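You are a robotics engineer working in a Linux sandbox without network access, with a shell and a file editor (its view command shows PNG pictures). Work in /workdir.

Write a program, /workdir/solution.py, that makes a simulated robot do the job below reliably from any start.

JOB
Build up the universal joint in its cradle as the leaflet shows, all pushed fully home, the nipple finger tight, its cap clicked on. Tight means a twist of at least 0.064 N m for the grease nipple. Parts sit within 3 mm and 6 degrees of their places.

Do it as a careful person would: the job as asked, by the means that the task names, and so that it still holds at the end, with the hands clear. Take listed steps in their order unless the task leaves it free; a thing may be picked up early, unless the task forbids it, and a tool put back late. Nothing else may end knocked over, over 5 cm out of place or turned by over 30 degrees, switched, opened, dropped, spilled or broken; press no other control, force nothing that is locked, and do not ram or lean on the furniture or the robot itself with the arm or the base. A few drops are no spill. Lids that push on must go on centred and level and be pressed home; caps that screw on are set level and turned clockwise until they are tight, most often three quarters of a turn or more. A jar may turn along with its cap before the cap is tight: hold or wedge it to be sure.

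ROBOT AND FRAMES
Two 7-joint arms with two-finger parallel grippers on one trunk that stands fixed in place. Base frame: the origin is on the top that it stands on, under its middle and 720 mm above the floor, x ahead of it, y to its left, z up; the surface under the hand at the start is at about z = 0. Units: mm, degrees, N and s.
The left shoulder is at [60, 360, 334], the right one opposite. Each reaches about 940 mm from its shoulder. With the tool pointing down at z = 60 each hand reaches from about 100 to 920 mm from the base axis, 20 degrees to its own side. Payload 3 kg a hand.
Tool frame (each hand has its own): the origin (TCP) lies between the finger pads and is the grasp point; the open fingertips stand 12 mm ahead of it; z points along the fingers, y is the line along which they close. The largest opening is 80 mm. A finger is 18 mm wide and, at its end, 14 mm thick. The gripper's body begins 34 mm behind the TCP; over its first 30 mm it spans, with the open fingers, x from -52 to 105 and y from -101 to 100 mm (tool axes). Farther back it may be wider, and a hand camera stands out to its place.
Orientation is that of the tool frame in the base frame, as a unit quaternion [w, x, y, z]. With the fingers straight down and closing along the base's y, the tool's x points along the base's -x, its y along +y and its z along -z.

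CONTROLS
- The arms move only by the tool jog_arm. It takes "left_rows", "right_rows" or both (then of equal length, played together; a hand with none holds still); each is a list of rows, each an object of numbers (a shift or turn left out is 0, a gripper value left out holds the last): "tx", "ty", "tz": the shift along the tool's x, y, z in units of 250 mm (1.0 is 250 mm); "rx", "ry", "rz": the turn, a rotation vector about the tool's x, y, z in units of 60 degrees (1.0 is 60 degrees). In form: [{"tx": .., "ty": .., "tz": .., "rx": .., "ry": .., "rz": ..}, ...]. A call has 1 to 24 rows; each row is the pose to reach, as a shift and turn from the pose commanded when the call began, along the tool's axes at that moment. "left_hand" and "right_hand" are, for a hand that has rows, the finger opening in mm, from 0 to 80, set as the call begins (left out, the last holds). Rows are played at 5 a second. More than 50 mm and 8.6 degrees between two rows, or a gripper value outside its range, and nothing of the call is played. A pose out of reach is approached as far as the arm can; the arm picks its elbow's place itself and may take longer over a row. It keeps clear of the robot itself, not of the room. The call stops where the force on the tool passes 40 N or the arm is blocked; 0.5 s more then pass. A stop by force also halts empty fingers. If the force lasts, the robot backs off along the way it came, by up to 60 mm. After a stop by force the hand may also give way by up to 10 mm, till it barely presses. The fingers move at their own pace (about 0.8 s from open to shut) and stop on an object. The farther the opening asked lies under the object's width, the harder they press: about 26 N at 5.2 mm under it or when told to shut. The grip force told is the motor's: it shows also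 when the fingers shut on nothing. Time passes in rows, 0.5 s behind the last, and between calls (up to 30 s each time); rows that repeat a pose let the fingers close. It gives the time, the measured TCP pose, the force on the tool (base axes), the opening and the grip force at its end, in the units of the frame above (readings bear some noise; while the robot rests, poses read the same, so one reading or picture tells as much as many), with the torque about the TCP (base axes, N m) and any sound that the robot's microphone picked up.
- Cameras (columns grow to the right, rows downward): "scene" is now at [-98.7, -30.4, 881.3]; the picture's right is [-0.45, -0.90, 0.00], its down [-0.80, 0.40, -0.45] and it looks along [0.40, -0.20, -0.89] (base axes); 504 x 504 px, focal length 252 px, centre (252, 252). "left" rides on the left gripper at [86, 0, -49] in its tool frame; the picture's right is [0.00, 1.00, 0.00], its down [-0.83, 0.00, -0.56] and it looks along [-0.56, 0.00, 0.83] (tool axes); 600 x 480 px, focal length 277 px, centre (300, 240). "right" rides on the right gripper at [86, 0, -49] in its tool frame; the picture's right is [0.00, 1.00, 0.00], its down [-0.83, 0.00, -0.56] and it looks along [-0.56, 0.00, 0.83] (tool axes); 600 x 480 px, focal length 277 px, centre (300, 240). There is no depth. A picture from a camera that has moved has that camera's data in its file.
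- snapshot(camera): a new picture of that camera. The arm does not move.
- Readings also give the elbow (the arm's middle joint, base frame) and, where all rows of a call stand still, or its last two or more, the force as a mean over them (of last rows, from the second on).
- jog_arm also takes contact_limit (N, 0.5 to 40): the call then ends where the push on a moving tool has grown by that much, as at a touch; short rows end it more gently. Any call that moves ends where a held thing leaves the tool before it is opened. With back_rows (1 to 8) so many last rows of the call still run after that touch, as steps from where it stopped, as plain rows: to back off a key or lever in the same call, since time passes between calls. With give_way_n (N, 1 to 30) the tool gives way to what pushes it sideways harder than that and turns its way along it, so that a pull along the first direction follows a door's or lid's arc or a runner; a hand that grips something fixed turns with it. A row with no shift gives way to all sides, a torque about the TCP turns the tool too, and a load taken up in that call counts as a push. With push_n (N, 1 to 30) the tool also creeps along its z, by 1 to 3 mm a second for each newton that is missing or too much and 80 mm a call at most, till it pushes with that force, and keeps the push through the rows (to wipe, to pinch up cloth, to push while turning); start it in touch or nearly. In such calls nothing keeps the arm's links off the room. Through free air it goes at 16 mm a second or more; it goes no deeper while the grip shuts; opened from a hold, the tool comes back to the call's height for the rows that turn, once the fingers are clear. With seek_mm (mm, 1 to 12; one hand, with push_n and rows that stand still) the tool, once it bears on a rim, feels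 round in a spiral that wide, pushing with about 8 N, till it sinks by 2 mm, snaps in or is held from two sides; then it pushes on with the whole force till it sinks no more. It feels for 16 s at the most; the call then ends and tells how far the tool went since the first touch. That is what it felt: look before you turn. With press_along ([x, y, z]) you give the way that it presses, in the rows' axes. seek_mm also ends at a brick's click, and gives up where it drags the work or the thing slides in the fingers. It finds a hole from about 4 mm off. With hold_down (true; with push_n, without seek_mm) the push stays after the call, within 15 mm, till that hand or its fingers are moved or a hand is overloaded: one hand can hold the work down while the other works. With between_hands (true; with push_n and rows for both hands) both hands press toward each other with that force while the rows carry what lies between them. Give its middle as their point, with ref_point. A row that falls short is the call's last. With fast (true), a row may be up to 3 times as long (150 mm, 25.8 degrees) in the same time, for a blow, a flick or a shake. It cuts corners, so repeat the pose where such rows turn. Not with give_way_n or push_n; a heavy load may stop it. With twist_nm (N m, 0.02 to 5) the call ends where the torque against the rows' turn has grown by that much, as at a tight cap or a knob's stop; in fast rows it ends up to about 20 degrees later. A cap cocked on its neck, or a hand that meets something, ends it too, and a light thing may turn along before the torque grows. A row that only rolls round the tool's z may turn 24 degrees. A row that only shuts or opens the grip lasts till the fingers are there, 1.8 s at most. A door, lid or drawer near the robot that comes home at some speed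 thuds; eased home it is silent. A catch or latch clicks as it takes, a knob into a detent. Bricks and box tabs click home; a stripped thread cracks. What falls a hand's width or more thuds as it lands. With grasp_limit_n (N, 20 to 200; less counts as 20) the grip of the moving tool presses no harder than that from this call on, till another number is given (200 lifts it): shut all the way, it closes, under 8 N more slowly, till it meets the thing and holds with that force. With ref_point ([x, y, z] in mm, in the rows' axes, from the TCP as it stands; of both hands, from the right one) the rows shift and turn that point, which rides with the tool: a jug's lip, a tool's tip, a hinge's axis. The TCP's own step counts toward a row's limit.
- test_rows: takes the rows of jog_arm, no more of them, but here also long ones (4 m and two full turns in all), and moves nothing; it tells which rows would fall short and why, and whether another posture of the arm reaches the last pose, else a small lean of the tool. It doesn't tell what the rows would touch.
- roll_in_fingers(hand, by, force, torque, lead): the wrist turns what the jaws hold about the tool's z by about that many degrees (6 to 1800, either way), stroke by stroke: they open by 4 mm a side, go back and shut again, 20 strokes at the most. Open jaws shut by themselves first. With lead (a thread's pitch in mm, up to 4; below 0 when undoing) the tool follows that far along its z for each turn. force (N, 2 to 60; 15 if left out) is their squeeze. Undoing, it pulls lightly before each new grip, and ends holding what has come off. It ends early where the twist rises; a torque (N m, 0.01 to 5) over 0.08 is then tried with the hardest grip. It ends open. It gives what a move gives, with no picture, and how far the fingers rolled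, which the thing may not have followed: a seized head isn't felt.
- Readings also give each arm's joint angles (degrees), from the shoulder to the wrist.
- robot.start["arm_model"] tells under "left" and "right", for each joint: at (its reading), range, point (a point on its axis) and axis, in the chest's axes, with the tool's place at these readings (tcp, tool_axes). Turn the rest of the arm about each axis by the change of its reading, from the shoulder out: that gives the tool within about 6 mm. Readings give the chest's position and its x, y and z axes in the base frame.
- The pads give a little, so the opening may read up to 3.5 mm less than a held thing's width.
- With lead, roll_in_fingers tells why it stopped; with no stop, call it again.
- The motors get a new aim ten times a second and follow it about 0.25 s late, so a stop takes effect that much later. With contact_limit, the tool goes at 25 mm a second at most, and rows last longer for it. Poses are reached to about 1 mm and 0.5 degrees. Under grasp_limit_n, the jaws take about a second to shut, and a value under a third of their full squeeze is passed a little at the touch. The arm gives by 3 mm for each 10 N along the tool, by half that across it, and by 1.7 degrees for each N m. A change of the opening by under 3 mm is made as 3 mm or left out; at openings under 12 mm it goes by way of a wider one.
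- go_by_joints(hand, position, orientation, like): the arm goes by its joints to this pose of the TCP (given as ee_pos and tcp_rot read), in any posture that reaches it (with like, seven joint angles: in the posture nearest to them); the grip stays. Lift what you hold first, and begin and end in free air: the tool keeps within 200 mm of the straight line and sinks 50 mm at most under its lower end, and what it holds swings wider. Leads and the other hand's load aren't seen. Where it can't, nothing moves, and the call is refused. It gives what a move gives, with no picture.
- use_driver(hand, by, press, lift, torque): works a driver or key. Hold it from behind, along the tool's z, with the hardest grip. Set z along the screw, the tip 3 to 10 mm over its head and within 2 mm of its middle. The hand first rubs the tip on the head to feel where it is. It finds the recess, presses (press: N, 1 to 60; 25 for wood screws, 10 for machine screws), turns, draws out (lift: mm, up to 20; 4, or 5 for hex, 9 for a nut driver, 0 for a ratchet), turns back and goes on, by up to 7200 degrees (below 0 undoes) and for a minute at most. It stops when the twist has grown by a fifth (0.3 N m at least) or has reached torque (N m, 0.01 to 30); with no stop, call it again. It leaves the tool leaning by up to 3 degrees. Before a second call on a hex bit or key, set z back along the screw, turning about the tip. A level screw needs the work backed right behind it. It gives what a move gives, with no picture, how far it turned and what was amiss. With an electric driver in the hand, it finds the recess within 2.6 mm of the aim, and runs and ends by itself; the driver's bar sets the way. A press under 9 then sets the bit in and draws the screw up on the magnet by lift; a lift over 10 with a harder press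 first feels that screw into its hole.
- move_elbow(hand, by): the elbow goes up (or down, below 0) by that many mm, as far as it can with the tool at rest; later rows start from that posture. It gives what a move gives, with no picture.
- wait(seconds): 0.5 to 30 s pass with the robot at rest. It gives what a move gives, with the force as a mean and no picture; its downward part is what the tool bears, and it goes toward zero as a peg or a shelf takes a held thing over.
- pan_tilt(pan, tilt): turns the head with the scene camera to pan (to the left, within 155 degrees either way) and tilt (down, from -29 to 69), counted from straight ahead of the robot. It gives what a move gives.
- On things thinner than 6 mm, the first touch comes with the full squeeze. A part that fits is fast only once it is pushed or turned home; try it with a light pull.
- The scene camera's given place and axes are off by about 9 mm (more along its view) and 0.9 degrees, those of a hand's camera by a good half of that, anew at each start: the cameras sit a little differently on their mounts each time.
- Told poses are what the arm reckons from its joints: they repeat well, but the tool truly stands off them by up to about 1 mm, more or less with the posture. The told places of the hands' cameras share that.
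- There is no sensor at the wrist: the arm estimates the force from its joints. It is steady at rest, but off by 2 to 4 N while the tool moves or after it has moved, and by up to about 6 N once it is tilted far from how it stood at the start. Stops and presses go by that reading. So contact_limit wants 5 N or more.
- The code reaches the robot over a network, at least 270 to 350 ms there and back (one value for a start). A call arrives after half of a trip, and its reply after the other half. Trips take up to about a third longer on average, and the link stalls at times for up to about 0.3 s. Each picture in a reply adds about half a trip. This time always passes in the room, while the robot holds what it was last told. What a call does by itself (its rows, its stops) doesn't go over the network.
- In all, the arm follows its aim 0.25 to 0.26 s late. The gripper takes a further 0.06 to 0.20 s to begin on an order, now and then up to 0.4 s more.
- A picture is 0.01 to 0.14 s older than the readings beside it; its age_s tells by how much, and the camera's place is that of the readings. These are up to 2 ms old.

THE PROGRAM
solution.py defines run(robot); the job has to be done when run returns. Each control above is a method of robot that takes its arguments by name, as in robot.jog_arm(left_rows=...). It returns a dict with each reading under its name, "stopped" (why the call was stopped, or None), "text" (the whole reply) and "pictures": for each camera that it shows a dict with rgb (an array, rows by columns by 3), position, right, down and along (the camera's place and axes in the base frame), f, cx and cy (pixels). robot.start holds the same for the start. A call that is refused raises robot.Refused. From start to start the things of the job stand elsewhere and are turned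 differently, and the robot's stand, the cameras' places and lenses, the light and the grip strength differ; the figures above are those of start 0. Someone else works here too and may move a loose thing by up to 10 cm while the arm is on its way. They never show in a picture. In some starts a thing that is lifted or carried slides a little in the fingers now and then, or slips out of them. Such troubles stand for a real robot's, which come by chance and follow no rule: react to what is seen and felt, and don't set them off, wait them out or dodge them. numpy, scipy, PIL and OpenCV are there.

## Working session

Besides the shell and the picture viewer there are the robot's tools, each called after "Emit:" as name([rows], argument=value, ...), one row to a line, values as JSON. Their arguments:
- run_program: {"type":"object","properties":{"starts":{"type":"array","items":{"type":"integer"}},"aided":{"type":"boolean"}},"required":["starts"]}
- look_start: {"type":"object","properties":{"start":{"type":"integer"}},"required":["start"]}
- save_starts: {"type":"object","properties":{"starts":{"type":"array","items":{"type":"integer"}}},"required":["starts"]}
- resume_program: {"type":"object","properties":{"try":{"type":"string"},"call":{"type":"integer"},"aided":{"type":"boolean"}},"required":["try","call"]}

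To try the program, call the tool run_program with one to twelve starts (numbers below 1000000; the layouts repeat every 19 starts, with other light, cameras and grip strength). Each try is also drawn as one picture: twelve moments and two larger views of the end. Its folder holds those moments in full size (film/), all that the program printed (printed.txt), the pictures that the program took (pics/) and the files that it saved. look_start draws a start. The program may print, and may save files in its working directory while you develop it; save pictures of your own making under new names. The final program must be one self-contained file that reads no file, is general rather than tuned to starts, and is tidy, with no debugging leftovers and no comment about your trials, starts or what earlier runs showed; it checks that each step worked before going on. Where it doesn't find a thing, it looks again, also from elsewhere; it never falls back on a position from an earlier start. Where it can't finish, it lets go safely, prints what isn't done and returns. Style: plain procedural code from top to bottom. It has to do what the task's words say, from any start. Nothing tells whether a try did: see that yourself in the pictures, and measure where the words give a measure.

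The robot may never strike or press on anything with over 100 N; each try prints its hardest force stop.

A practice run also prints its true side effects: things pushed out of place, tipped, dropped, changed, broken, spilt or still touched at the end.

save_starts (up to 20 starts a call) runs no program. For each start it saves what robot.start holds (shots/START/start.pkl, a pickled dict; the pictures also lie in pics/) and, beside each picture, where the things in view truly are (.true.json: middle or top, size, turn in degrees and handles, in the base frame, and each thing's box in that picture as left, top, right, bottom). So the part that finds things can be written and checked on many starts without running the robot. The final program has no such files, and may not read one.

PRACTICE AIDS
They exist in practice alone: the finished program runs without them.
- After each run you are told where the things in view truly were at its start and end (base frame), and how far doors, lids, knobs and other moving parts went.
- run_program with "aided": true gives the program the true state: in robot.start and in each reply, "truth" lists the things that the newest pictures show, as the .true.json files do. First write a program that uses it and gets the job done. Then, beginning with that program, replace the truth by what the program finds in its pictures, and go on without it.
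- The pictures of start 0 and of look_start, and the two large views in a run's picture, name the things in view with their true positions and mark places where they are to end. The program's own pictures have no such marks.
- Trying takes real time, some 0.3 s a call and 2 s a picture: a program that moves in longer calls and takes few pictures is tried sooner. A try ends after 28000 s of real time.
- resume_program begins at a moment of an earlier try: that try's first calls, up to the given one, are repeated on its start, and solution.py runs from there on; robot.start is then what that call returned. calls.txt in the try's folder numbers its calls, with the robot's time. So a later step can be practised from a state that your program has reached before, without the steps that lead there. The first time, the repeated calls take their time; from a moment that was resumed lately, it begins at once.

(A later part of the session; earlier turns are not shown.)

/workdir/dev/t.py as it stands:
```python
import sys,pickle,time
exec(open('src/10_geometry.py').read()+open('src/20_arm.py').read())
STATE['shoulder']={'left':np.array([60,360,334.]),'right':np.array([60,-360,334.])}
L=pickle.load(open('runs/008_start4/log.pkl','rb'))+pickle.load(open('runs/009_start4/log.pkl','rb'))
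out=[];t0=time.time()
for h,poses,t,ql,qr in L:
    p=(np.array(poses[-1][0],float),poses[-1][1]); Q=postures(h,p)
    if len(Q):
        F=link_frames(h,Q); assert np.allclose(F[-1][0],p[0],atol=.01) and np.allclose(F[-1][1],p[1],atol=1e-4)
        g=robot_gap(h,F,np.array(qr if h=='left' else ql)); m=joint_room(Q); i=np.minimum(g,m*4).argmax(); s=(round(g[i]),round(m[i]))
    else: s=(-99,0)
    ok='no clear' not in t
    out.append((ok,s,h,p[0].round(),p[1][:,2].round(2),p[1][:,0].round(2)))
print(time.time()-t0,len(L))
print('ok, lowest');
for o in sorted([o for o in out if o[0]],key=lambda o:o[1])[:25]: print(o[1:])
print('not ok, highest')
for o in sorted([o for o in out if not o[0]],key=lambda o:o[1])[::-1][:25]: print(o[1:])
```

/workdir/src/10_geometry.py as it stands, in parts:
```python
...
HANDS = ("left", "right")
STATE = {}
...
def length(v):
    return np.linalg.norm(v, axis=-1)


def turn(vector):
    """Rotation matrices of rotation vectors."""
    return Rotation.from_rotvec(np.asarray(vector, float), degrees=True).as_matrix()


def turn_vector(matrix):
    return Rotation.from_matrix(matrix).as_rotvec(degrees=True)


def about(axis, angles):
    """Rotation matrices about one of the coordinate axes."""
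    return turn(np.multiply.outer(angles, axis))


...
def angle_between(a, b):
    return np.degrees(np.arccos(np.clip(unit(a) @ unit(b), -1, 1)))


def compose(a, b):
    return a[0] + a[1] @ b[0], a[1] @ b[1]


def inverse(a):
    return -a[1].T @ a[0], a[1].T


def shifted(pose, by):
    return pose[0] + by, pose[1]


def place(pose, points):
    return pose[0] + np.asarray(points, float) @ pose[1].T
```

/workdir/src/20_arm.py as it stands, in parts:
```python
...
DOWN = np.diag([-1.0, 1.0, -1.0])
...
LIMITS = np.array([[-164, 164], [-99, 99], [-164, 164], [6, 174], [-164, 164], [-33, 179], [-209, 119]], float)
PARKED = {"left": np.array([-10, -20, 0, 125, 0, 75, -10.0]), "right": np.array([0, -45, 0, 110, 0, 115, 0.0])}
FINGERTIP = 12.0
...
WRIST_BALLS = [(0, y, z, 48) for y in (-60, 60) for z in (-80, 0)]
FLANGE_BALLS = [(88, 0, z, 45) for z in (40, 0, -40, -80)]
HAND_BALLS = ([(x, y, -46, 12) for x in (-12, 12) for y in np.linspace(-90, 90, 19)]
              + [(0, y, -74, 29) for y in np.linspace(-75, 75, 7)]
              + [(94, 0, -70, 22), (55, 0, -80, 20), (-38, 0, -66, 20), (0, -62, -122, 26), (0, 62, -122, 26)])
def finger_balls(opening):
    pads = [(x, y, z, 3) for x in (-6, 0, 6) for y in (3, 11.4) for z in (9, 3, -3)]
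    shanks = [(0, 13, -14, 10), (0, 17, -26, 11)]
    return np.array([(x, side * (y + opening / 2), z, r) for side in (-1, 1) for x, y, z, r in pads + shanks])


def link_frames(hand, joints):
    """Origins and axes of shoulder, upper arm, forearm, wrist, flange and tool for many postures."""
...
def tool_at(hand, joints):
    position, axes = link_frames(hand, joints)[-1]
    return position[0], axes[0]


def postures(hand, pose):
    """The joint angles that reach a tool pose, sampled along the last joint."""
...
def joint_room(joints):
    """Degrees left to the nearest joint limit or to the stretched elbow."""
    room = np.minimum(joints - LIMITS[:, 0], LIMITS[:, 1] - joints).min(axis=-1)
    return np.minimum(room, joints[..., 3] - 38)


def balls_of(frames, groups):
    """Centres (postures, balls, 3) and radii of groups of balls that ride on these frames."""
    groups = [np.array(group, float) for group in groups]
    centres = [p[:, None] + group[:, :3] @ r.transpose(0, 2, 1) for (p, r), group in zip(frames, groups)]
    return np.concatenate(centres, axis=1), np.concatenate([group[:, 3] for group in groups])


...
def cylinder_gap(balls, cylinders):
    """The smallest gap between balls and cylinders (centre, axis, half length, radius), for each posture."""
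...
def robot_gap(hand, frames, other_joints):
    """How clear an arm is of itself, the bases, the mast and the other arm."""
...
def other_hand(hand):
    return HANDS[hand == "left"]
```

```bash
cd /workdir; sed -i "s|^L=pickle.*|L=[(h,[(p,R)],t,a,b) for h,p,R,t,a,b in pickle.load(open('runs/008_start4/log.pkl','rb'))]+pickle.load(open('runs/009_start4/log.pkl','rb'))|" dev/t.py; python3 dev/t.py
```

```text
0.5821926593780518 276
ok, lowest
((-99, 0), 'right', array([ 210., -230.,  117.]), array([ 0.  , -0.26, -0.97]), array([-0.  , -0.97,  0.26]))
((-99, 0), 'right', array([ 210., -230.,  117.]), array([ 0.  , -0.26, -0.97]), array([-0.  ,  0.97, -0.26]))
((-99, 0), 'right', array([ 198., -283.,   99.]), array([ 0.  , -0.5 , -0.87]), array([ 1., -0.,  0.]))
((-99, 0), 'right', array([ 199., -283.,   99.]), array([-0.17, -0.49, -0.85]), array([-0.98,  0.09,  0.15]))
((-99, 0), 'right', array([ 199., -283.,   99.]), array([-0.17, -0.49, -0.85]), array([ 0.98, -0.09, -0.15]))
((-5, 5), 'right', array([ 215., -335.,   40.]), array([-0.5 ,  0.  , -0.87]), array([ 0.87, -0.  , -0.5 ]))
((-5, 5), 'right', array([ 215., -385.,   40.]), array([-0.5 ,  0.  , -0.87]), array([ 0.87, -0.  , -0.5 ]))
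((0, 6), 'right', array([ 215., -415.,   40.]), array([-0.5 ,  0.  , -0.87]), array([-0.87,  0.  ,  0.5 ]))
((0, 6), 'right', array([ 215., -415.,   40.]), array([-0.5 ,  0.  , -0.87]), array([ 0.87, -0.  , -0.5 ]))
((10, 3), 'right', array([ 210., -224.,  115.]), array([ 0.  , -0.5 , -0.87]), array([-0.  , -0.87,  0.5 ]))
((10, 3), 'right', array([ 210., -224.,  115.]), array([ 0.  , -0.5 , -0.87]), array([-0.  ,  0.87, -0.5 ]))
((12, 8), 'right', array([ 215., -465.,   40.]), array([-0.5 ,  0.  , -0.87]), array([-0.87,  0.  ,  0.5 ]))
((12, 8), 'right', array([ 215., -465.,   40.]), array([-0.5 ,  0.  , -0.87]), array([ 0.87, -0.  , -0.5 ]))
((16, 5), 'right', array([ 210., -280.,  117.]), array([ 0.  , -0.26, -0.97]), array([-0.  ,  0.97, -0.26]))
((16, 21), 'left', array([ 210., -280.,  117.]), array([ 0.  , -0.26, -0.97]), array([-0.  ,  0.97, -0.26]))
((17, 7), 'right', array([ 199., -286.,  100.]), array([-0.17,  0.  , -0.98]), array([-0.98,  0.  ,  0.17]))
((17, 15), 'left', array([ 199., -286.,  100.]), array([-0.17,  0.  , -0.98]), array([-0.98,  0.  ,  0.17]))
((18, 8), 'right', array([ 210., -269.,  111.]), array([ 0.  , -0.71, -0.71]), array([-0.  , -0.71,  0.71]))
((18, 8), 'right', array([ 210., -269.,  111.]), array([ 0.  , -0.71, -0.71]), array([-0.  ,  0.71, -0.71]))
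((19, 5), 'right', array([ 210., -242.,  117.]), array([ 0.  ,  0.26, -0.97]), array([-0.  , -0.97, -0.26]))
((19, 5), 'right', array([ 210., -242.,  117.]), array([ 0.  ,  0.26, -0.97]), array([-0.  ,  0.97,  0.26]))
((21, 5), 'right', array([ 210., -280.,  117.]), array([ 0.  , -0.26, -0.97]), array([-0.  , -0.97,  0.26]))
((21, 8), 'right', array([ 215., -465.,   40.]), array([ 0.,  0., -1.]), array([-1.,  0.,  0.]))
((22, 6), 'right', array([ 215., -335.,   40.]), array([ 0.,  0., -1.]), array([ 1., -0.,  0.]))
((22, 7), 'right', array([ 215., -385.,   40.]), array([ 0.,  0., -1.]), array([ 1., -0.,  0.]))
not ok, highest
((32, 8), 'right', array([ 199., -288.,  100.]), array([-0.17,  0.25, -0.95]), array([ 0.98,  0.04, -0.17]))
((30, 26), 'left', array([ 198., -286.,  100.]), array([ 0.,  0., -1.]), array([ 1., -0.,  0.]))
((28, 11), 'left', array([ 199., -334.,  100.]), array([-0.17, -0.25, -0.95]), array([ 0.98, -0.04, -0.17]))
((24, 23), 'left', array([ 199., -336.,  100.]), array([-0.17,  0.  , -0.98]), array([ 0.98, -0.  , -0.17]))
((23, 9), 'right', array([ 199., -289.,   99.]), array([-0.17,  0.49, -0.85]), array([ 0.98,  0.09, -0.15]))
((23, 7), 'left', array([ 199., -289.,   99.]), array([-0.17,  0.49, -0.85]), array([ 0.98,  0.09, -0.15]))
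((22, 7), 'left', array([ 198., -283.,   99.]), array([ 0.  , -0.5 , -0.87]), array([-1.,  0.,  0.]))
((21, 21), 'left', array([ 199., -338.,  100.]), array([-0.17,  0.25, -0.95]), array([ 0.98,  0.04, -0.17]))
((21, 15), 'left', array([ 210., -280.,  117.]), array([ 0.  , -0.26, -0.97]), array([-0.  , -0.97,  0.26]))
((21, 6), 'right', array([ 199., -338.,  100.]), array([-0.17,  0.25, -0.95]), array([ 0.98,  0.04, -0.17]))
((20, 34), 'left', array([ 198., -333.,   99.]), array([ 0.  , -0.5 , -0.87]), array([ 1., -0.,  0.]))
((20, 5), 'right', array([ 198., -333.,   99.]), array([ 0.  , -0.5 , -0.87]), array([ 1., -0.,  0.]))
((18, 11), 'left', array([ 198., -288.,  100.]), array([ 0.  ,  0.26, -0.97]), array([ 1., -0., -0.]))
((18, 4), 'right', array([ 199., -339.,   99.]), array([-0.17,  0.49, -0.85]), array([ 0.98,  0.09, -0.15]))
((17, 5), 'right', array([ 199., -336.,  100.]), array([-0.17,  0.  , -0.98]), array([ 0.98, -0.  , -0.17]))
((15, 15), 'left', array([ 210., -248.,  115.]), array([ 0.  ,  0.5 , -0.87]), array([-0.  , -0.87, -0.5 ]))
((15, 12), 'left', array([ 210., -315.,  106.]), array([ 0.  , -0.87, -0.5 ]), array([-0.  , -0.5 ,  0.87]))
((15, 4), 'right', array([ 210., -315.,  106.]), array([ 0.  , -0.87, -0.5 ]), array([-0.  , -0.5 ,  0.87]))
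((14, 17), 'left', array([ 198., -334.,  100.]), array([ 0.  , -0.26, -0.97]), array([ 1., -0.,  0.]))
((14, 5), 'right', array([ 265., -335.,   40.]), array([ 0.,  0., -1.]), array([-1.,  0.,  0.]))
((14, 4), 'right', array([ 198., -334.,  100.]), array([ 0.  , -0.26, -0.97]), array([ 1., -0.,  0.]))
((11, 25), 'left', array([ 198., -336.,  100.]), array([ 0.,  0., -1.]), array([ 1., -0.,  0.]))
((10, 40), 'left', array([ 210., -286.,  118.]), array([ 0.,  0., -1.]), array([-0., -1.,  0.]))
((10, 8), 'left', array([ 198., -284.,  100.]), array([ 0.  , -0.26, -0.97]), array([-1.,  0.,  0.]))
((10, 8), 'right', array([ 198., -284.,  100.]), array([ 0.  , -0.26, -0.97]), array([-1.,  0.,  0.]))
```

```bash
cd /workdir; cat runs/008_start4/printed.txt; cat runs/009_start4/printed.txt; sed -n '/^def run/,$p' runs/009_start4/solution.py
```

```text
{}
[-10, -20, 0, 125, 0, 75, -10] 2.1 [502.5, 439.5, 433.1] e [0. 0. 0.] F [-0.3, -1.6, -1.7] M [0.28, 0.07, -0.06] op 80.1 0.1 J [-9, -20, -1, 125, 0, 75, -10]
{}
[20, -10, 0, 135, 0, 55, 20] 4.2 [507.5, -196.7, 299.9] e [0. 0. 0.] F [-1.7, 0.1, 0.3] M [0.26, -0.4, -0.14] op 80.1 0.1 J [18, -10, 2, 135, 0, 55, 20]
cups pick: pitch 0,10,20,30 | flipped
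(215, -335) ['----', 'PPPY']
(215, -385) ['----', 'PPPP']
(215, -415) ['---Y', 'PPPP']
(215, -465) ['PPYY', 'PPPY']
(215, -515) ['PYYY', 'PPPY']
(265, -335) ['-YYY', 'PPYY']
(300, -335) ['YYYY', 'PYYY']
['right hand would fall short: row 1 (row 1: joint 4 at its end (1 is at the shoulder); short by 137.0 mm and 59.0 degrees; another posture of the arm reaches the last pose)', "right hand would fall short: row 1 (row 1: the arm would meet the robot's body; short by 101.0 mm and 44.0 degrees; another posture of the arm reaches the last pose)"]
right hang -336 ['---------', '---------']
right hang -286 ['YY-P-----', 'YY-P-----']
right hang -236 ['YYYPPP---', 'PYYPPP---']
right cup -336 0 ['-----', '-----']
right cup -336 10 ['-----', '-P---']
right cup -286 0 ['-----', 'PP---']
right cup -286 10 ['YPP--', 'YPP--']
{}
[0, -45, 0, 110, 0, 115, 0] 55.9 [295.3, -360.1, 646.2] e [0. 0. 0.] F [-1.1, 1.6, 0.1] M [-0.05, -0.09, -0.14] op 80.1 0.1 J [0, -45, 0, 110, 0, 115, 0]
{}
[40, 0, 0, 125, 0, 55, 40] 58.4 [468.1, 17.5, 290.2] e [0. 0. 0.] F [1.5, -1.9, 0.4] M [0.14, 0.33, 0.02] op 80.1 0.1 J [35, 0, 5, 125, 0, 55, 40]
left hang -336 ['---------', '---------']
left hang -286 ['YYP------', 'YYYY-----']
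left hang -236 ['YYYPPP---', 'YYYYYY---']
left cup -336 0 ['-----', '-----']
left cup -336 10 ['-----', 'P----']
left cup -286 0 ['-----', 'YY---']
left cup -286 10 ['YYY--', 'PPYY-']
 8.3 [480.2, 41.3, 513.3] e [0.1 0.1 0. ] F [-2.4, -0.8, -2.2] M [0.02, -0.32, 0.28] op 80.1 0.2 J [69, -26, -37, 128, 42, 49, -81]
[  0 -45   0 110   0 115   0] 25.0 [295.9, -359.9, 645.8] e [0. 0. 0.] F [-1.3, 1.6, 0.2] M [0.04, -0.06, -0.16] op 80.1 0.1 J [-1, -45, 0, 110, 0, 115, 0]
[ 40   0   0 125   0  55  40] 26.6 [467.9, 17.3, 289.8] e [0. 0. 0.] F [1.1, -0.5, -0.3] M [-0.03, 0.24, 0.02] op 80.1 0.0 J [37, 0, 3, 125, 0, 55, 41]
0 40 [('3', "ot's body", 213.0, 0.0), ('3', "ot's body", 205.0, 0.0), ('3', "ot's body", 180.0, 0.0), ('2', "ot's body", 110.0, 0.0)]
0 118 [('3', 'other arm', 185.0, 0.0), ('3', 'other arm', 164.0, 0.0), ('3', "ot's body", 157.0, 0.0), ('3', 'other arm', 193.0, 0.0)]
-90 40 [('3', "ot's body", 208.0, 0.0), ('3', "ot's body", 200.0, 0.0), ('3', "ot's body", 157.0, 0.0), ('3', 'other arm', 178.0, 0.0)]
-90 118 [('3', 'other arm', 174.0, 0.0), ('3', "ot's body", 173.0, 0.0), ('3', 'other arm', 153.0, 0.0), ('3', 'other arm', 193.0, 0.0)]
-180 40 [('2', "ot's body", 214.0, 99.0), ('2', "ot's body", 180.0, 91.0), ('2', "ot's body", 177.0, 87.0), ('2', "ot's body", 235.0, 97.0)]
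-180 118 [('2', "ot's body", 202.0, 98.0), ('2', "ot's body", 165.0, 91.0), ('2', "ot's body", 164.0, 89.0), ('2', "ot's body", 228.0, 99.0)]
-270 40 [('2', "ot's body", 125.0, 17.0), ('2', "ot's body", 110.0, 9.0), ('2', "ot's body", 104.0, 4.0), ('2', "ot's body", 177.0, 47.0)]
-270 118 [('2', "ot's body", 122.0, 17.0), ('2', "ot's body", 107.0, 9.0), ('2', "ot's body", 105.0, 6.0), ('2', "ot's body", 160.0, 38.0)]
def run(robot):
    upd(robot.start)
    # pictures of the right hand from the left camera
    move(robot,'left',[480,200,380],DOWN)
    move(robot,'right',[480,-200,380],DOWN)
    p,R=look_at(np.array([480,130,470.]),[480,-200,470],np.array([0,0,-1.]))
    move(robot,'left',p,R); show('left','',1); snap(robot,'left','h0')
    move(robot,'right',[480,-200,380],rz(90)@DOWN); snap(robot,'left','h1')
    move(robot,'right',[480,-200,380],rz(180)@DOWN); snap(robot,'left','h2')
    move(robot,'left',[480,200,380],DOWN)
    goq(robot,'right',[0,-45,0,110,0,115,0])
    h='left'
    goq(robot,h,[40,0,0,125,0,55,40])
    for yaw in (0,-90,-180,-270):
        for z in (40,118):
            out=[]
            for az in (0,25,50,90):
                u=np.array([np.cos(np.radians(az)),np.sin(np.radians(az)),0]); B=np.array([60,-360,z]); R=rz(yaw)@DOWN
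                t=test(robot,h,([400,-100,200],rz(yaw/2)@DOWN),(B+u*270,R),(B+u*100,R))
                m=re.search(r'row (\d): (.*?); short by ([\d.]+) mm and ([\d.]+)',t)
                out.append((m.group(1),m.group(2)[-9:],100+float(m.group(3)),float(m.group(4))) if m else None)
            print(yaw,z,out)
    pickle.dump(LOG,open('log.pkl','wb'))
```

```bash
cd /workdir; cat > src/30_room.py <<'E'

# ---------------------------------------------------------------- the kit

# The kit's frame lies in the middle of the cross: z up, x the way that the closed ends of the cups face.
BOARD_TOP = -79.0
BOARD_CORNERS = np.array([[-120.0, -264.0], [160.0, 256.0]])
JOURNALS = np.array([-X, -Y, Y, X])
JOURNAL_END = 64.0
CROSS_TOP = 17.0
CROSS_CYLINDERS = ([((0, 0, -76), Z, 3, 42), ((0, 0, -45), Z, 28, 28), ((0, 0, 0), Z, CROSS_TOP, 22)]
                   + [((0, 0, 0), axis, half, radius) for axis in (X, Y) for half, radius in ((64, 11), (31, 15))]
                   + [((x, y, -5), Z, 14, 3) for x in (-19.5, 19.5) for y in (-19.5, 19.5)])

# For each kind of part: its radius, half its length, and how far from the middle of the cross it sits when home.
RADIUS = {"dust ring": 18.0, "seal": 17.5, "cup": 19.0, "nipple": 8.5, "cap": 7.0}
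HALF = {"dust ring": 2.5, "seal": 3.0, "cup": 13.5, "nipple": 13.0, "cap": 7.0}
HOME = {"dust ring": 33.5, "seal": 39.0, "cup": 55.5, "nipple": 22.0, "cap": 32.0}
HOLDERS = {"dust ring": [(x, 149.0, -61.0) for x in (-75.0, -17.0, 41.0, 99.0)],
           "seal": [(x, 229.0, -61.5) for x in (-75.0, -17.0, 41.0, 99.0)],
           "cup": [(x, y, -60.0) for x in (-65.0, 20.0) for y in (-149.0, -229.0)],
           "nipple": [(105.0, -150.0, -61.0)]}


def obstacles(without=None):
    """The cross, the holders and the parts, as cylinders."""
    kit = STATE["kit"]
    slots = [((x, y, BOARD_TOP + 1), Y, 20, 9) for x, y, _ in HOLDERS["dust ring"] + HOLDERS["seal"]]
    stands = [((x, y, BOARD_TOP + 6), Z, 7, 14) for x, y, _ in HOLDERS["nipple"]]
    fixed = [(place(kit, centre), kit[1] @ axis, half, radius)
             for centre, axis, half, radius in CROSS_CYLINDERS + slots + stands]
    return fixed + [(part["centre"], part["axis"], HALF[part["kind"]], RADIUS[part["kind"]])
                    for part in STATE["parts"] if part is not without and part["where"] != "hand"]


def off_board(points):
    """How far points lie beside the board."""
    flat = place(inverse(STATE["kit"]), points)[..., :2]
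    return length(flat - np.clip(flat, *BOARD_CORNERS))


def ground_gap(balls, clutter):
    """The gap to the board and to whatever may stand round it, the higher the farther off."""
    height = STATE["kit"][0][2] + BOARD_TOP + np.clip(1.3 * (off_board(balls[0]) - 25), 0, clutter)
    return (balls[0][..., 2] - balls[1] - height).min(axis=1)


def grasp_gap(poses, opening, without=None):
    """How clear the hand is of the kit in these poses; below zero it would touch."""
    frame = [tuple(np.array(column) for column in zip(*poses))]
    body, fingers = balls_of(frame, [HAND_BALLS]), balls_of(frame, [finger_balls(opening)])
    things = obstacles(without)
    if cylinder_gap(fingers, things).min() < 0:
        return -1.0
    return min(cylinder_gap(body, things).min(), ground_gap(body, 15).min()) - 3


def travel_slack(hand, joints):
    """For many postures, how much more room there is than travelling needs: to the kit, and to the robot."""
    frames = link_frames(hand, joints)
    load = [(0, 0, 22, 22)] if STATE["held"][hand] else []
    tool = np.vstack([HAND_BALLS, finger_balls(reading(hand, "opening"))[::2]] + load)
    balls = balls_of(frames[3:], [WRIST_BALLS, FLANGE_BALLS, tool])
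    reach = 800 - length(frames[-1][0][:, :2] - STATE["kit"][0][:2] * 0.5)
    room = np.min([cylinder_gap(balls, obstacles()), ground_gap(balls, 265), reach], axis=0)
    return np.c_[room - 30, robot_gap(hand, frames, reading(other_hand(hand), "joint angles")) - 40]

E
cat > src/40_motion.py <<'E'

# ---------------------------------------------------------------- moving

def reading(hand, name):
    return np.array(STATE["readings"][f"{hand}_{name}"], float)


def tool_pose(hand):
    w, x, y, z = reading(hand, "tcp_rot")
    return reading(hand, "ee_pos"), Rotation.from_quat([x, y, z, w]).as_matrix()


def aimed_pose(hand):
    """The pose that the arm was last told to hold; rows count from there."""
    return STATE["aim"].get(hand) or tool_pose(hand)


def rows_to(hand, poses):
    rows = []
    for pose in poses:
        shift, axes = compose(inverse(aimed_pose(hand)), pose)
        values = np.r_[shift / 250, turn_vector(axes) / 60]
        rows.append(dict(zip(("tx", "ty", "tz", "rx", "ry", "rz"), values.tolist())))
    return rows


def line(start, end, step):
    spin = turn_vector(end[1] @ start[1].T)
    count = int(max(length(end[0] - start[0]) / step, length(spin) / 8)) + 1
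    return [(start[0] + (end[0] - start[0]) * k, turn(spin * k) @ start[1]) for k in np.arange(1, count + 1) / count]


def jog(robot, hand, poses, opening=None, **options):
    """Plays poses as rows. Tells whether the last one was reached."""
    if opening is not None:
        options[f"{hand}_hand"] = float(opening)
    reply = robot.jog_arm(**{f"{hand}_rows": rows_to(hand, poses)}, **options)
    STATE["readings"] = reply
    reached = not reply["stopped"] and length(tool_pose(hand)[0] - poses[-1][0]) < 6
    STATE["aim"][hand] = poses[-1] if reached and "push_n" not in options else None
    debug('jog', hand, reply)  # DEV
    return reached


def move(robot, hand, pose, step=30.0, opening=None, **options):
    """Moves the tool in a straight line. Tells whether it got there."""
    poses = line(aimed_pose(hand), pose, step) + [pose]
    return all(jog(robot, hand, poses[k:k + 24], opening, **options) for k in range(0, len(poses), 24))


def set_fingers(robot, hand, opening, **options):
    jog(robot, hand, [aimed_pose(hand)] * 5, opening, **options)
    return float(reading(hand, "opening"))


def go_by_joints(robot, hand, joints):
    position, axes = tool_at(hand, joints)
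    x, y, z, w = Rotation.from_matrix(axes).as_quat().tolist()
    try:
        reply = robot.go_by_joints(hand=hand, position=position.tolist(), orientation=[w, x, y, z],
                                   like=joints.tolist())
    except robot.Refused as e:  # DEV
        print('   refused', joints.round(), e)  # DEV
        return False  # DEV
    except robot.Refused:
        return False
    STATE["readings"] = reply
    STATE["aim"][hand] = None
    debug('goq', hand, reply, joints)  # DEV
    return not reply["stopped"] and abs(reading(hand, "joint angles") - joints).max() < 25


def find_route(hand, start, goal, seed):
    """Postures that lead from start to goal with room to spare, or None."""
    ends = np.array([start, goal])
    at_ends = travel_slack(hand, ends) - 2

    def free(a, b):
        joints = np.linspace(a, b, int(abs(b - a).max() / 2.5) + 2)
        needed = (at_ends + 0.3 * length(joints[:, None] - ends)[..., None]).min(axis=1)
        return (travel_slack(hand, joints) >= np.minimum(needed, 0)).all()

    def walk_back(node):
        return [node[0]] + (walk_back(node[1]) if node[1] else [])

    random = np.random.default_rng(seed)
    trees = [[(start, None)], [(goal, None)]]
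    path = [start, goal] if seed == 0 and free(start, goal) else None
    for count in range(1500):
        if path:
            break
        side = count % 2
        aim = start + (goal - start) * random.random() + random.normal(0, 15 + count / 20, 7)
        aim = np.clip(aim, LIMITS[:, 0] + 4, LIMITS[:, 1] - 4)
        near = min(trees[side], key=lambda node: length(node[0] - aim))
        new = near[0] + (aim - near[0]) * min(1, 35 / length(aim - near[0]))
        if free(near[0], new):
            trees[side].append((new, near))
            across = min(trees[1 - side], key=lambda node: length(node[0] - new))
            if free(new, across[0]):
                path = (walk_back(trees[side][-1])[::-1] + walk_back(across))[::1 - 2 * side]
    if path is None:
        return None
    route, at = [], 0
    while at < len(path) - 1:
        ahead = next(k for k in range(len(path) - 1, at, -1) if k == at + 1 or free(path[at], path[k]))
        route += list(np.linspace(path[at], path[ahead], int(abs(path[ahead] - path[at]).max() / 45) + 2)[1:])
        at = ahead
    return route


def travel(robot, hand, joints):
    """Takes an arm to a posture through free air. Tells whether it got there."""
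    for seed in range(3):
        start = reading(hand, "joint angles")
        route = find_route(hand, start, joints, seed)
        if route is None:
            return False
        if all(go_by_joints(robot, hand, waypoint) for waypoint in route):
            return True
    return False


def park(robot, hand):
    return abs(reading(hand, "joint angles") - PARKED[hand]).max() < 10 or travel(robot, hand, PARKED[hand])


# ---------------------------------------------------------------- choosing how to reach
# A stroke is a list of tool poses: the arm travels to the first by its joints and goes on by rows.

def ease(hand, joints):
    """1 where a posture leaves plenty of room, 0 or less where it leaves none."""
    gap = robot_gap(hand, link_frames(hand, joints), PARKED[other_hand(hand)])
    return np.minimum(np.minimum((gap - 10) / 40, (joint_room(joints) - 3) / 15), 1)


def ways_to_play(hand, stroke):
    """Clearly different postures in which to begin a stroke, as (merit, posture), the best first."""
    first = joints = postures(hand, stroke[0])
    if not len(first):
        return []
    merit = ease(hand, first)
    for pose in stroke[1:]:
        ahead = postures(hand, pose)
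        if not len(ahead):
            return []
        steps = length(joints[:, None] - ahead)
        joints = ahead[steps.argmin(axis=1)]
        merit = np.minimum(merit, np.where(steps.min(axis=1) < 60, ease(hand, joints), 0))
    feasible = merit > 0
    merit -= abs(first[:, [1, 2, 4]]) @ [0.001, 0.001, 0.001]
    ways = []
    for k in np.argsort(-merit):
        if feasible[k] and len(ways) < 3 and all(length(first[k] - way[1]) > 60 for way in ways):
            ways.append((merit[k], first[k]))
    return ways


def merit_of(hand, stroke, opening, without=None):
    """How well a hand can play a stroke: about 1 at best, None if it cannot."""
    gap = grasp_gap(stroke, opening, without)
    ways = ways_to_play(hand, stroke) if gap > 0 else []
    if not ways:
        return None
    return ways[0][0] - max(0, 1 - gap / 8) / 2 - angle_between(stroke[-1][1][:, 2], -Z) / 250


def test_stroke(robot, hand, poses):
    return robot.test_rows(**{f"{hand}_rows": rows_to(hand, poses)})["text"]


def begin_stroke(robot, hand, stroke):
    """Takes the hand to the first pose of a stroke, in a posture from which the robot can play the rest."""
    park(robot, other_hand(hand))
    for _, joints in ways_to_play(hand, stroke):
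        if travel(robot, hand, joints):
            text = test_stroke(robot, hand, stroke)
            if "short" not in text:
                return True
            print('   stroke refused', joints.round(), text)  # DEV
    return False

E
cat > src/dev_helpers.py <<'E'
import pickle, time  # DEV
STD=('stopped','text','t','chest position','chest axes','head pan, tilt','truth','pictures','taken','stops so far')  # DEV
VERBOSE=[1]  # DEV
def debug(tag,hand,r,joints=None):  # DEV
    ex={k:v for k,v in r.items() if k not in STD and not k.startswith('left_') and not k.startswith('right_') and 'joints allow' not in k}  # DEV
    if VERBOSE[0] or ex or r['stopped']:  # DEV
        print('  ',tag,hand,r['t'],r[hand+'_ee_pos'],'F',r[hand+'_wrist_force'],'op',r[hand+'_opening'],r[hand+'_grip_force'],'J',[round(v) for v in r[hand+'_joint angles']],'' if joints is None else (np.array(r[hand+'_joint angles'])-joints).round().astype(int).tolist(),ex or '',(r['stopped'] or '')[:70])  # DEV
def snap(robot,h,name):  # DEV
    r=robot.snapshot(camera=h)  # DEV
    pickle.dump((r['pictures'][h],{k:v for k,v in STATE['readings'].items() if k!='pictures'},r.get('truth')),open(name+'.pkl','wb'))  # DEV
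    return r  # DEV
def near(r,p,d=30):  # DEV
    return [(t['name'],t['centre'],t['yaw'],t['tilt']) for t in r.get('truth') or [] if np.linalg.norm(np.array(t['centre'])-p)<d]  # DEV
E
cat > dev/fake.py <<'E'
def fake_state(dx=0,dy=0,start=None):
    STATE.update(shoulder={'left':np.array([60,360,334.]),'right':np.array([60,-360,334.])},aim={},held={'left':None,'right':None},
        kit=(np.array([280.+dx,-186.2+dy,94.2]),np.eye(3)))
    STATE['parts']=[dict(kind=k,centre=place(STATE['kit'],c),axis=Z if k=='nipple' else X,where='holder') for k in HOLDERS for c in HOLDERS[k]]
    STATE['readings']=start or {'left_joint angles':PARKED['left'],'right_joint angles':PARKED['right'],'left_opening':20,'right_opening':20}
E
sed -i 's/"right": np.array(\[0, -45, 0, 110, 0, 115, 0.0\])/"right": np.array([15, -45, 0, 110, 0, 115, 0.0])/' src/20_arm.py
cat > dev/t.py <<'E'
import sys,pickle,time
for f in ('src/10_geometry.py','src/20_arm.py','src/30_room.py','src/40_motion.py','dev/fake.py'): exec(open(f).read())
def jframe(d,lean): return turn(d*lean)@np.array([d,np.cross(Z,d),Z]).T
for dx,dy in ((0,0),(50,0),(0,-50),(50,-50),(0,-100),(50,-100),(0,-150),(30,-140)):
    fake_state(dx,dy); C=STATE['kit'][0]; print('=====',dx,dy); t0=time.time()
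    # pinch
    for d in JOURNALS:
        o=[]
        for h in HANDS:
            best=[]
            for flip in (90,-90):
                G=(Z*23.7,about(Z,flip)@DOWN)
                for lean in (0,15,-15,30,-30,45,-45,55,-55):
                    F=jframe(d,lean); st=[shifted(compose((C+d*70,F),G),F[:,2]*45),compose((C+d*70,F),G),compose((C+d*56,F),G)]
                    m=merit_of(h,st,6)
                    if m is not None: best.append((round(float(m),2),flip,lean))
            o.append(sorted(best)[::-1][:2])
        print('hang',d,o)
    for part in STATE['parts']:
        if part['kind']!='cup': continue
        o={}
        for h in HANDS:
          for flip in (0,180):
            s=''
            for pitch in (-30,-20,-10,0,10,20,30,40):
                G=about(Y,pitch)@about(Z,flip)@DOWN; P=(part['centre']+Z*3,G)
                m=merit_of(h,[shifted(P,Z*55),P],50,part); s+='  . ' if m is None else f'{m*100:4.0f}'
            if s.strip(' .'): o[h[0],flip]=s
        print('cup',part['centre'].round(),o)
    for d in JOURNALS:
        o={}
        for h in HANDS:
          for flip in (0,180):
            s=''
            for pitch in (-30,-20,-10,0,10,20,30,40):
                G=(Z*3,about(Y,pitch)@about(Z,flip)@DOWN); b=[]
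                for lean in (0,15,-15,30,-30,45,-45):
                    F=jframe(d,lean); st=[shifted(compose((C+d*84,F),G),F[:,2]*40),compose((C+d*84,F),G),compose((C+d*55,F),G)]
                    m=merit_of(h,st,40)
                    if m is not None: b.append(m)
                s+='  . ' if not b else f'{max(b)*100:4.0f}'
            if h=='right': o[h[0],flip]=s
        print('put',d,o)
    print(time.time()-t0)
E
python3 dev/t.py
```

```text
===== 0 0
hang [-1. -0. -0.] [[(0.98, 90, 0), (0.95, -90, 0)], [(0.7, 90, 45), (0.7, -90, 45)]]
hang [-0. -1. -0.] [[(0.97, 90, 0), (0.97, -90, 0)], [(0.79, 90, -45), (0.79, -90, -45)]]
hang [0. 1. 0.] [[(0.98, 90, 0), (0.98, -90, 0)], [(0.8, 90, 30), (0.8, -90, 30)]]
hang [1. 0. 0.] [[(0.97, -90, 0), (0.9, -90, 15)], [(0.82, 90, -30), (0.78, 90, -45)]]
cup [ 215. -335.   34.] {('l', 180): '  .   .   .   18  46  .   .   . ', ('r', 180): '  .   .   .   .   14  .   .   . '}
cup [ 215. -415.   34.] {('r', 180): '  .   .   .   .   13  .   .   . '}
cup [ 300. -335.   34.] {('l', 0): '  .   .   .   .   .   36  77  . ', ('l', 180): '  .   .   .   .   .   36  .   . ', ('r', 0): '  .   .   .   .   .  -47  59  . ', ('r', 180): '  .   .   .   .   .  -48  .   . '}
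cup [ 300. -415.   34.] {('r', 0): '  .   .    3  38  .   10  63  78', ('r', 180): '  .  -12   3  39  .   10  63  . '}
put [-1. -0. -0.] {('r', 0): '  .   .   54  64  59  45   8  . ', ('r', 180): ' -60  26  69  55  38  20   8  . '}
put [-0. -1. -0.] {('r', 0): '  .   .   62  80  74  68  64  55', ('r', 180): ' -62  43  80  80  74  68  64  55'}
put [0. 1. 0.] {('r', 0): '  .   .   74  83  84  89  85  81', ('r', 180): '  23  44  77  75  75  75  75  78'}
put [1. 0. 0.] {('r', 0): '  .   .   72  83  84  89  85  81', ('r', 180): '  14  64  76  83  84  89  85  81'}
6.838048934936523
===== 50 0
hang [-1. -0. -0.] [[(0.98, 90, 0), (0.93, -90, 0)], [(0.78, -90, 45), (0.72, 90, 45)]]
hang [-0. -1. -0.] [[(0.97, 90, 0), (0.97, -90, 0)], [(0.81, 90, -30), (0.81, -90, -30)]]
hang [0. 1. 0.] [[(0.98, 90, 0), (0.98, -90, 0)], [(0.88, 90, 15), (0.88, -90, 15)]]
hang [1. 0. 0.] [[(0.97, -90, 0), (0.9, -90, -15)], [(0.88, 90, -15), (0.83, 90, -30)]]
cup [ 265. -335.   34.] {('l', 0): '  .   .   .    5  32  18  .   . ', ('l', 180): '  .    6  83  92  90  .   .   . ', ('r', 0): '  .   .   .   .   -9  .   .   . ', ('r', 180): '  .   .   -1  .   -8  .   .   . '}
cup [ 265. -415.   34.] {('r', 0): '  .   .  -15  .   -9  .   .   . ', ('r', 180): '  .   .  -15  .   -9  .   .   . '}
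cup [ 350. -335.   34.] {('l', 0): '  .   .   .   .   .   10  .   . ', ('l', 180): '  .   .   .   .   .   10  .   . ', ('r', 0): '  .   .   .   .   .   22  86  . ', ('r', 180): '  .   .   .   .   .   21  .   . '}
cup [ 350. -415.   34.] {('r', 0): '  .   .   -4  16  36  71  87  82', ('r', 180): '  .   44  31  17  36  71  87  . '}
put [-1. -0. -0.] {('r', 0): '  .   .   66  76  65  55  31   3', ('r', 180): '  -3  52  79  76  63  41  16 -11'}
put [-0. -1. -0.] {('r', 0): '  .   .   78  80  79  77  74  66', ('r', 180): '  -5  69  83  80  79  77  74  66'}
put [0. 1. 0.] {('r', 0): '  .   .   82  89  91  88  84  80', ('r', 180): '  11  76  82  80  80  77  78  79'}
put [1. 0. 0.] {('r', 0): '  .   .   82  89  90  90  86  81', ('r', 180): '  24  71  82  89  90  90  86  81'}
6.625623464584351
===== 0 -50
hang [-1. -0. -0.] [[(0.91, 90, 15), (0.89, -90, 15)], [(0.48, 90, 45), (0.48, -90, 45)]]
hang [-0. -1. -0.] [[(0.96, -90, 0), (0.94, 90, 0)], [(0.8, 90, -45), (0.8, -90, -45)]]
hang [0. 1. 0.] [[(0.98, 90, 0), (0.98, -90, 0)], [(0.79, 90, 45), (0.79, -90, 45)]]
hang [1. 0. 0.] [[(0.97, -90, 0), (0.9, 90, 0)], [(0.78, 90, -45), (0.71, 90, -30)]]
cup [ 215. -385.   34.] {('l', 180): '  .   .   .   12  42  .   .   . ', ('r', 180): '  .   .   .   .   15  .   .   . '}
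cup [ 215. -465.   34.] {('r', 0): '  .   .   .   .   10  .   .   . ', ('r', 180): '  .   .   .   .   10  .   .   . '}
cup [ 300. -385.   34.] {('r', 0): '  .   .   .   .   .  -46  58  . ', ('r', 180): '  .   .   .   .   .  -46  .   . '}
cup [ 300. -465.   34.] {('r', 0): '  .   .   -3  32 -18  36  68  82', ('r', 180): '  .    5  30  32 -18  36  68  . '}
put [-1. -0. -0.] {('r', 0): '  .   .   31  26 -10 -19 -28  . ', ('r', 180): '  .  -14  30  12 -16 -19 -28 -38'}
put [-0. -1. -0.] {('r', 0): '  .   .   66  74  70  68  65  57', ('r', 180): '  .   29  81  74  70  68  65  57'}
put [0. 1. 0.] {('r', 0): '  .   .   63  79  85  84  81  81', ('r', 180): '  12  39  77  76  74  72  70  71'}
put [1. 0. 0.] {('r', 0): '  .   .   56  78  82  82  86  82', ('r', 180): ' -28  58  71  78  82  82  86  82'}
5.8628013134002686
===== 50 -50
hang [-1. -0. -0.] [[(0.97, 90, 0), (0.93, -90, 0)], [(0.63, 90, 45), (0.63, -90, 45)]]
hang [-0. -1. -0.] [[(0.96, 90, 0), (0.96, -90, 0)], [(0.84, 90, -30), (0.84, -90, -30)]]
hang [0. 1. 0.] [[(0.98, 90, 0), (0.98, -90, 0)], [(0.84, 90, 30), (0.84, -90, 30)]]
hang [1. 0. 0.] [[(0.96, -90, 0), (0.9, -90, -15)], [(0.79, 90, -30), (0.77, 90, -15)]]
cup [ 265. -385.   34.] {('l', 0): '  .   .   .    3  32 -60  .   . ', ('l', 180): '  .   .   61  86  68  .   .   . ', ('r', 0): '  .   .   .   .   -8  .   .   . ', ('r', 180): '  .   .   -1  .   -8  .   .   . '}
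cup [ 265. -465.   34.] {('r', 0): '  .   .   15  28 -14 -19  .   . ', ('r', 180): '  .   .   15  28 -14  .   .   . '}
cup [ 350. -385.   34.] {('r', 0): '  .   .   .   .   .   22  87  . ', ('r', 180): '  .   .   .   .   .   22  .   . '}
cup [ 350. -465.   34.] {('r', 0): '  .   .   70   9  53  75  85  82', ('r', 180): '  .   60  77  10  53  75  85  . '}
put [-1. -0. -0.] {('r', 0): '  .   .   49  54  26  -3 -12  . ', ('r', 180): ' -27  32  64  43  19  -3 -12  . '}
put [-0. -1. -0.] {('r', 0): '  .   .   73  80  79  77  75  68', ('r', 180): ' -46  55  80  80  79  77  75  68'}
put [0. 1. 0.] {('r', 0): '  .   .   84  84  85  84  85  80', ('r', 180): '  -3  58  84  79  79  75  72  77'}
put [1. 0. 0.] {('r', 0): '  .   .   74  83  88  90  85  82', ('r', 180): '  20  73  75  83  88  90  85  82'}
6.347030162811279
===== 0 -100
hang [-1. -0. -0.] [[(0.53, -90, 45), (0.4, 90, 45)], [(0.12, -90, 55), (-0.24, 90, 45)]]
hang [-0. -1. -0.] [[(0.94, -90, 0), (0.87, 90, -15)], [(0.79, 90, -45), (0.79, -90, -45)]]
hang [0. 1. 0.] [[(0.97, 90, 0), (0.97, -90, 0)], [(0.79, 90, 45), (0.79, -90, 45)]]
hang [1. 0. 0.] [[(0.96, -90, 0), (0.9, -90, -15)], [(0.68, 90, -45), (0.65, -90, -45)]]
cup [ 215. -435.   34.] {('r', 180): '  .   .   .   .   13  .   .   . '}
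cup [ 215. -515.   34.] {('r', 0): '  .   .   18 -13   2  .   .   . ', ('r', 180): '  .   .   18 -13   2  .   .   . '}
cup [ 300. -435.   34.] {('r', 0): '  .   .   .   .   .  -30  65  . ', ('r', 180): '  .   .   .   .   .  -30  .   . '}
cup [ 300. -515.   34.] {('r', 0): '  .   .   76  20   9  59  74  81', ('r', 180): '  .   49  76  20   9  59  74  . '}
put [-1. -0. -0.] {('r', 0): '  .   .  -26  .   .   .   .   . ', ('r', 180): '  .   .  -24  .   .   .   .   . '}
put [-0. -1. -0.] {('r', 0): '  .   .   56  72  72  70  70  65', ('r', 180): '  .   17  71  72  72  70  70  65'}
put [0. 1. 0.] {('r', 0): '  .   .   62  79  80  79  81  77', ('r', 180): '  -5  29  77  79  76  73  71  68'}
put [1. 0. 0.] {('r', 0): '  .   .   36  66  77  81  83  82', ('r', 180): ' -45  40  40  66  77  81  83  82'}
5.526015043258667
===== 50 -100
hang [-1. -0. -0.] [[(0.87, 90, 15), (0.87, -90, 15)], [(0.34, -90, 55), (0.29, 90, 45)]]
hang [-0. -1. -0.] [[(0.94, 90, 0), (0.94, -90, 0)], [(0.81, 90, -30), (0.81, -90, -30)]]
hang [0. 1. 0.] [[(0.97, 90, 0), (0.97, -90, 0)], [(0.82, 90, 30), (0.82, -90, 30)]]
hang [1. 0. 0.] [[(0.95, -90, 0), (0.89, -90, -15)], [(0.77, 90, -45), (0.74, 90, -30)]]
cup [ 265. -435.   34.] {('r', 0): '  .   .  -15  .  -10  .   .   . ', ('r', 180): '  .   .  -15  .  -10  .   .   . '}
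cup [ 265. -515.   34.] {('r', 0): '  .   12  53  35 -21  10  .   . ', ('r', 180): '  .   12  53  35 -21  .   .   . '}
cup [ 350. -435.   34.] {('r', 0): '  .   .   .   .   .   25  86  . ', ('r', 180): '  .   .   .   .   .   25  .   . '}
cup [ 350. -515.   34.] {('r', 0): '  .   .   62  41  73  87  86  81', ('r', 180): '  .   72  64  41  73  83  84  . '}
put [-1. -0. -0.] {('r', 0): '  .   .   21  -0  -6 -43  .   . ', ('r', 180): ' -54   1  30  -0  -9 -43  .   . '}
put [-0. -1. -0.] {('r', 0): '  .   .   70  80  79  78  75  76', ('r', 180): ' -69  49  79  80  79  78  75  76'}
put [0. 1. 0.] {('r', 0): '  .   .   76  85  86  83  83  80', ('r', 180): ' -26  51  78  80  77  75  72  69'}
put [1. 0. 0.] {('r', 0): '  .   .   58  76  82  88  87  82', ('r', 180): '  -5  68  73  76  82  88  87  82'}
6.043907880783081
===== 0 -150
hang [-1. -0. -0.] [[(-0.59, -90, 55)], [(-0.65, -90, 55)]]
hang [-0. -1. -0.] [[(0.22, 90, 0), (0.22, -90, 0)], [(0.8, 90, -45), (0.8, -90, -45)]]
hang [0. 1. 0.] [[(0.97, 90, 0), (0.97, -90, 0)], [(0.79, 90, 45), (0.79, -90, 45)]]
hang [1. 0. 0.] [[(0.95, -90, 0), (0.89, -90, -15)], [(0.43, 90, -45), (0.43, -90, -45)]]
cup [ 215. -485.   34.] {('r', 0): '  .   .   .   .    7  .   .   . ', ('r', 180): '  .   .   .   .    7  .   .   . '}
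cup [ 215. -565.   34.] {('r', 0): '  .   44  69  35  -9  -4  .   . ', ('r', 180): '  30  44  69  35  -9  .   .   . '}
cup [ 300. -485.   34.] {('r', 0): '  .   .   .   .   .   -3  70  . ', ('r', 180): '  .   .   .   .   .   -3  .   . '}
cup [ 300. -565.   34.] {('r', 0): '  .   .   61  11  54  75  84  80', ('r', 180): '  .   73  61  11  54  75  79  . '}
put [-1. -0. -0.] {('r', 0): '  .   .   .  -20  .   .   .   . ', ('r', 180): '  .   .   .   .   .   .   .   . '}
put [-0. -1. -0.] {('r', 0): '  .   .   54  75  78  78  76  69', ('r', 180): ' -62   9  69  75  78  78  76  69'}
put [0. 1. 0.] {('r', 0): '  .   .   59  79  80  79  73  75', ('r', 180): ' -32  12  74  79  78  74  68  65'}
put [1. 0. 0.] {('r', 0): '  .   .   28  38  66  76  81  82', ('r', 180): '  .   37  28  38  66  76  80  82'}
5.0257556438446045
===== 30 -140
hang [-1. -0. -0.] [[(0.37, -90, 45), (0.27, -90, 30)], [(-0.14, -90, 55)]]
hang [-0. -1. -0.] [[(0.46, -90, 15), (0.43, 90, 15)], [(0.8, 90, -45), (0.8, -90, -45)]]
hang [0. 1. 0.] [[(0.97, 90, 0), (0.97, -90, 0)], [(0.79, 90, 45), (0.79, -90, 45)]]
hang [1. 0. 0.] [[(0.95, -90, 0), (0.89, -90, -15)], [(0.68, 90, -45), (0.63, -90, -45)]]
cup [ 245. -475.   34.] {('r', 0): '  .   .  -20  .   -6  .   .   . ', ('r', 180): '  .   .  -20 -21  -6  .   .   . '}
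cup [ 245. -555.   34.] {('r', 0): '  .   50  75  29 -20  19  .   . ', ('r', 180): '  29  50  75  29 -20  .   .   . '}
cup [ 330. -475.   34.] {('r', 0): '  .   .   .   .   .   22  86  . ', ('r', 180): '  .   .   .   .   .   22  .   . '}
cup [ 330. -555.   34.] {('r', 0): '  .   .   56  49  75  86  85  80', ('r', 180): '  .   74  56  49  75  82  81  . '}
put [-1. -0. -0.] {('r', 0): '  .   .   .  -26  .  -20  .   . ', ('r', 180): '  .   .   .   .   .   .   .   . '}
put [-0. -1. -0.] {('r', 0): '  .   .   64  80  80  78  76  72', ('r', 180): ' -78  40  79  80  80  78  76  72'}
put [0. 1. 0.] {('r', 0): '  .   .   68  79  80  81  81  77', ('r', 180): ' -38  41  78  79  79  75  72  69'}
put [1. 0. 0.] {('r', 0): '  .   .   21  66  77  82  85  82', ('r', 180): ' -51  60  36  66  77  82  85  82'}
5.309678792953491
```

```bash
cd /workdir; cat > dev/exp.sh <<'E'
#!/bin/bash
# usage: dev/exp.sh experiment.py  -> solution.py made of the sources (without the main part) and the experiment
cd /workdir
cat $(ls src/[0-8]*.py) src/dev_helpers.py dev/fake.py $1 > solution.py
python3 -m py_compile solution.py
E
chmod +x dev/exp.sh; cat > dev/e1.py <<'E'
def jframe(d,lean): return turn(d*lean)@np.array([d,np.cross(Z,d),Z]).T
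def run(robot):
    fake_state(start=robot.start); C=STATE['kit'][0]; d=-X
    move(robot,'left',(np.array([200,-186,170.]),DOWN))
    print(park(robot,'left'))
    h='right'; part=[p for p in STATE['parts'] if p['kind']=='cup'][3]; print(part)
    G=(Z*4,DOWN); P=compose((part['centre'],np.eye(3)),G)
    st=[shifted(P,Z*55),P]
    assert begin_stroke(robot,h,st)
    set_fingers(robot,h,50); snap(robot,h,'cup_above')
    assert move(robot,h,P,step=15,contact_limit=8); snap(robot,h,'cup_at')
    set_fingers(robot,h,0); r=snap(robot,h,'cup_grip'); print(near(r,P[0],9)); part['where']='hand'; STATE['held'][h]=part
    move(robot,h,st[0],step=15)
    F=jframe(d,0); at=lambda s: compose((C+d*s,F),G)
    st=[shifted(at(84),Z*35),at(84),at(55)]
    assert begin_stroke(robot,h,st)
    r=snap(robot,h,'cup_high')
    move(robot,h,at(84),step=15); r=snap(robot,h,'cup_pre'); print(near(r,tool_pose(h)[0]))
    for s in (78,75,72,68,64,60,58,56,55,54,53,52,51,50,49,48):
        ok=move(robot,h,at(s),step=1.5); r=snap(robot,h,f'cup_s{s}') if s in (72,60,56,54,52,50) else {}; print('      s',s,near(r,tool_pose(h)[0],30))
        if not ok or abs(reading(h,'wrist_force')@d)>12: break
    set_fingers(robot,h,50)
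    move(robot,h,shifted(at(62),Z*35)); r=snap(robot,h,'cup_after'); print(near(r,C,70))
E
dev/exp.sh dev/e1.py
```

```text
(no output)
```

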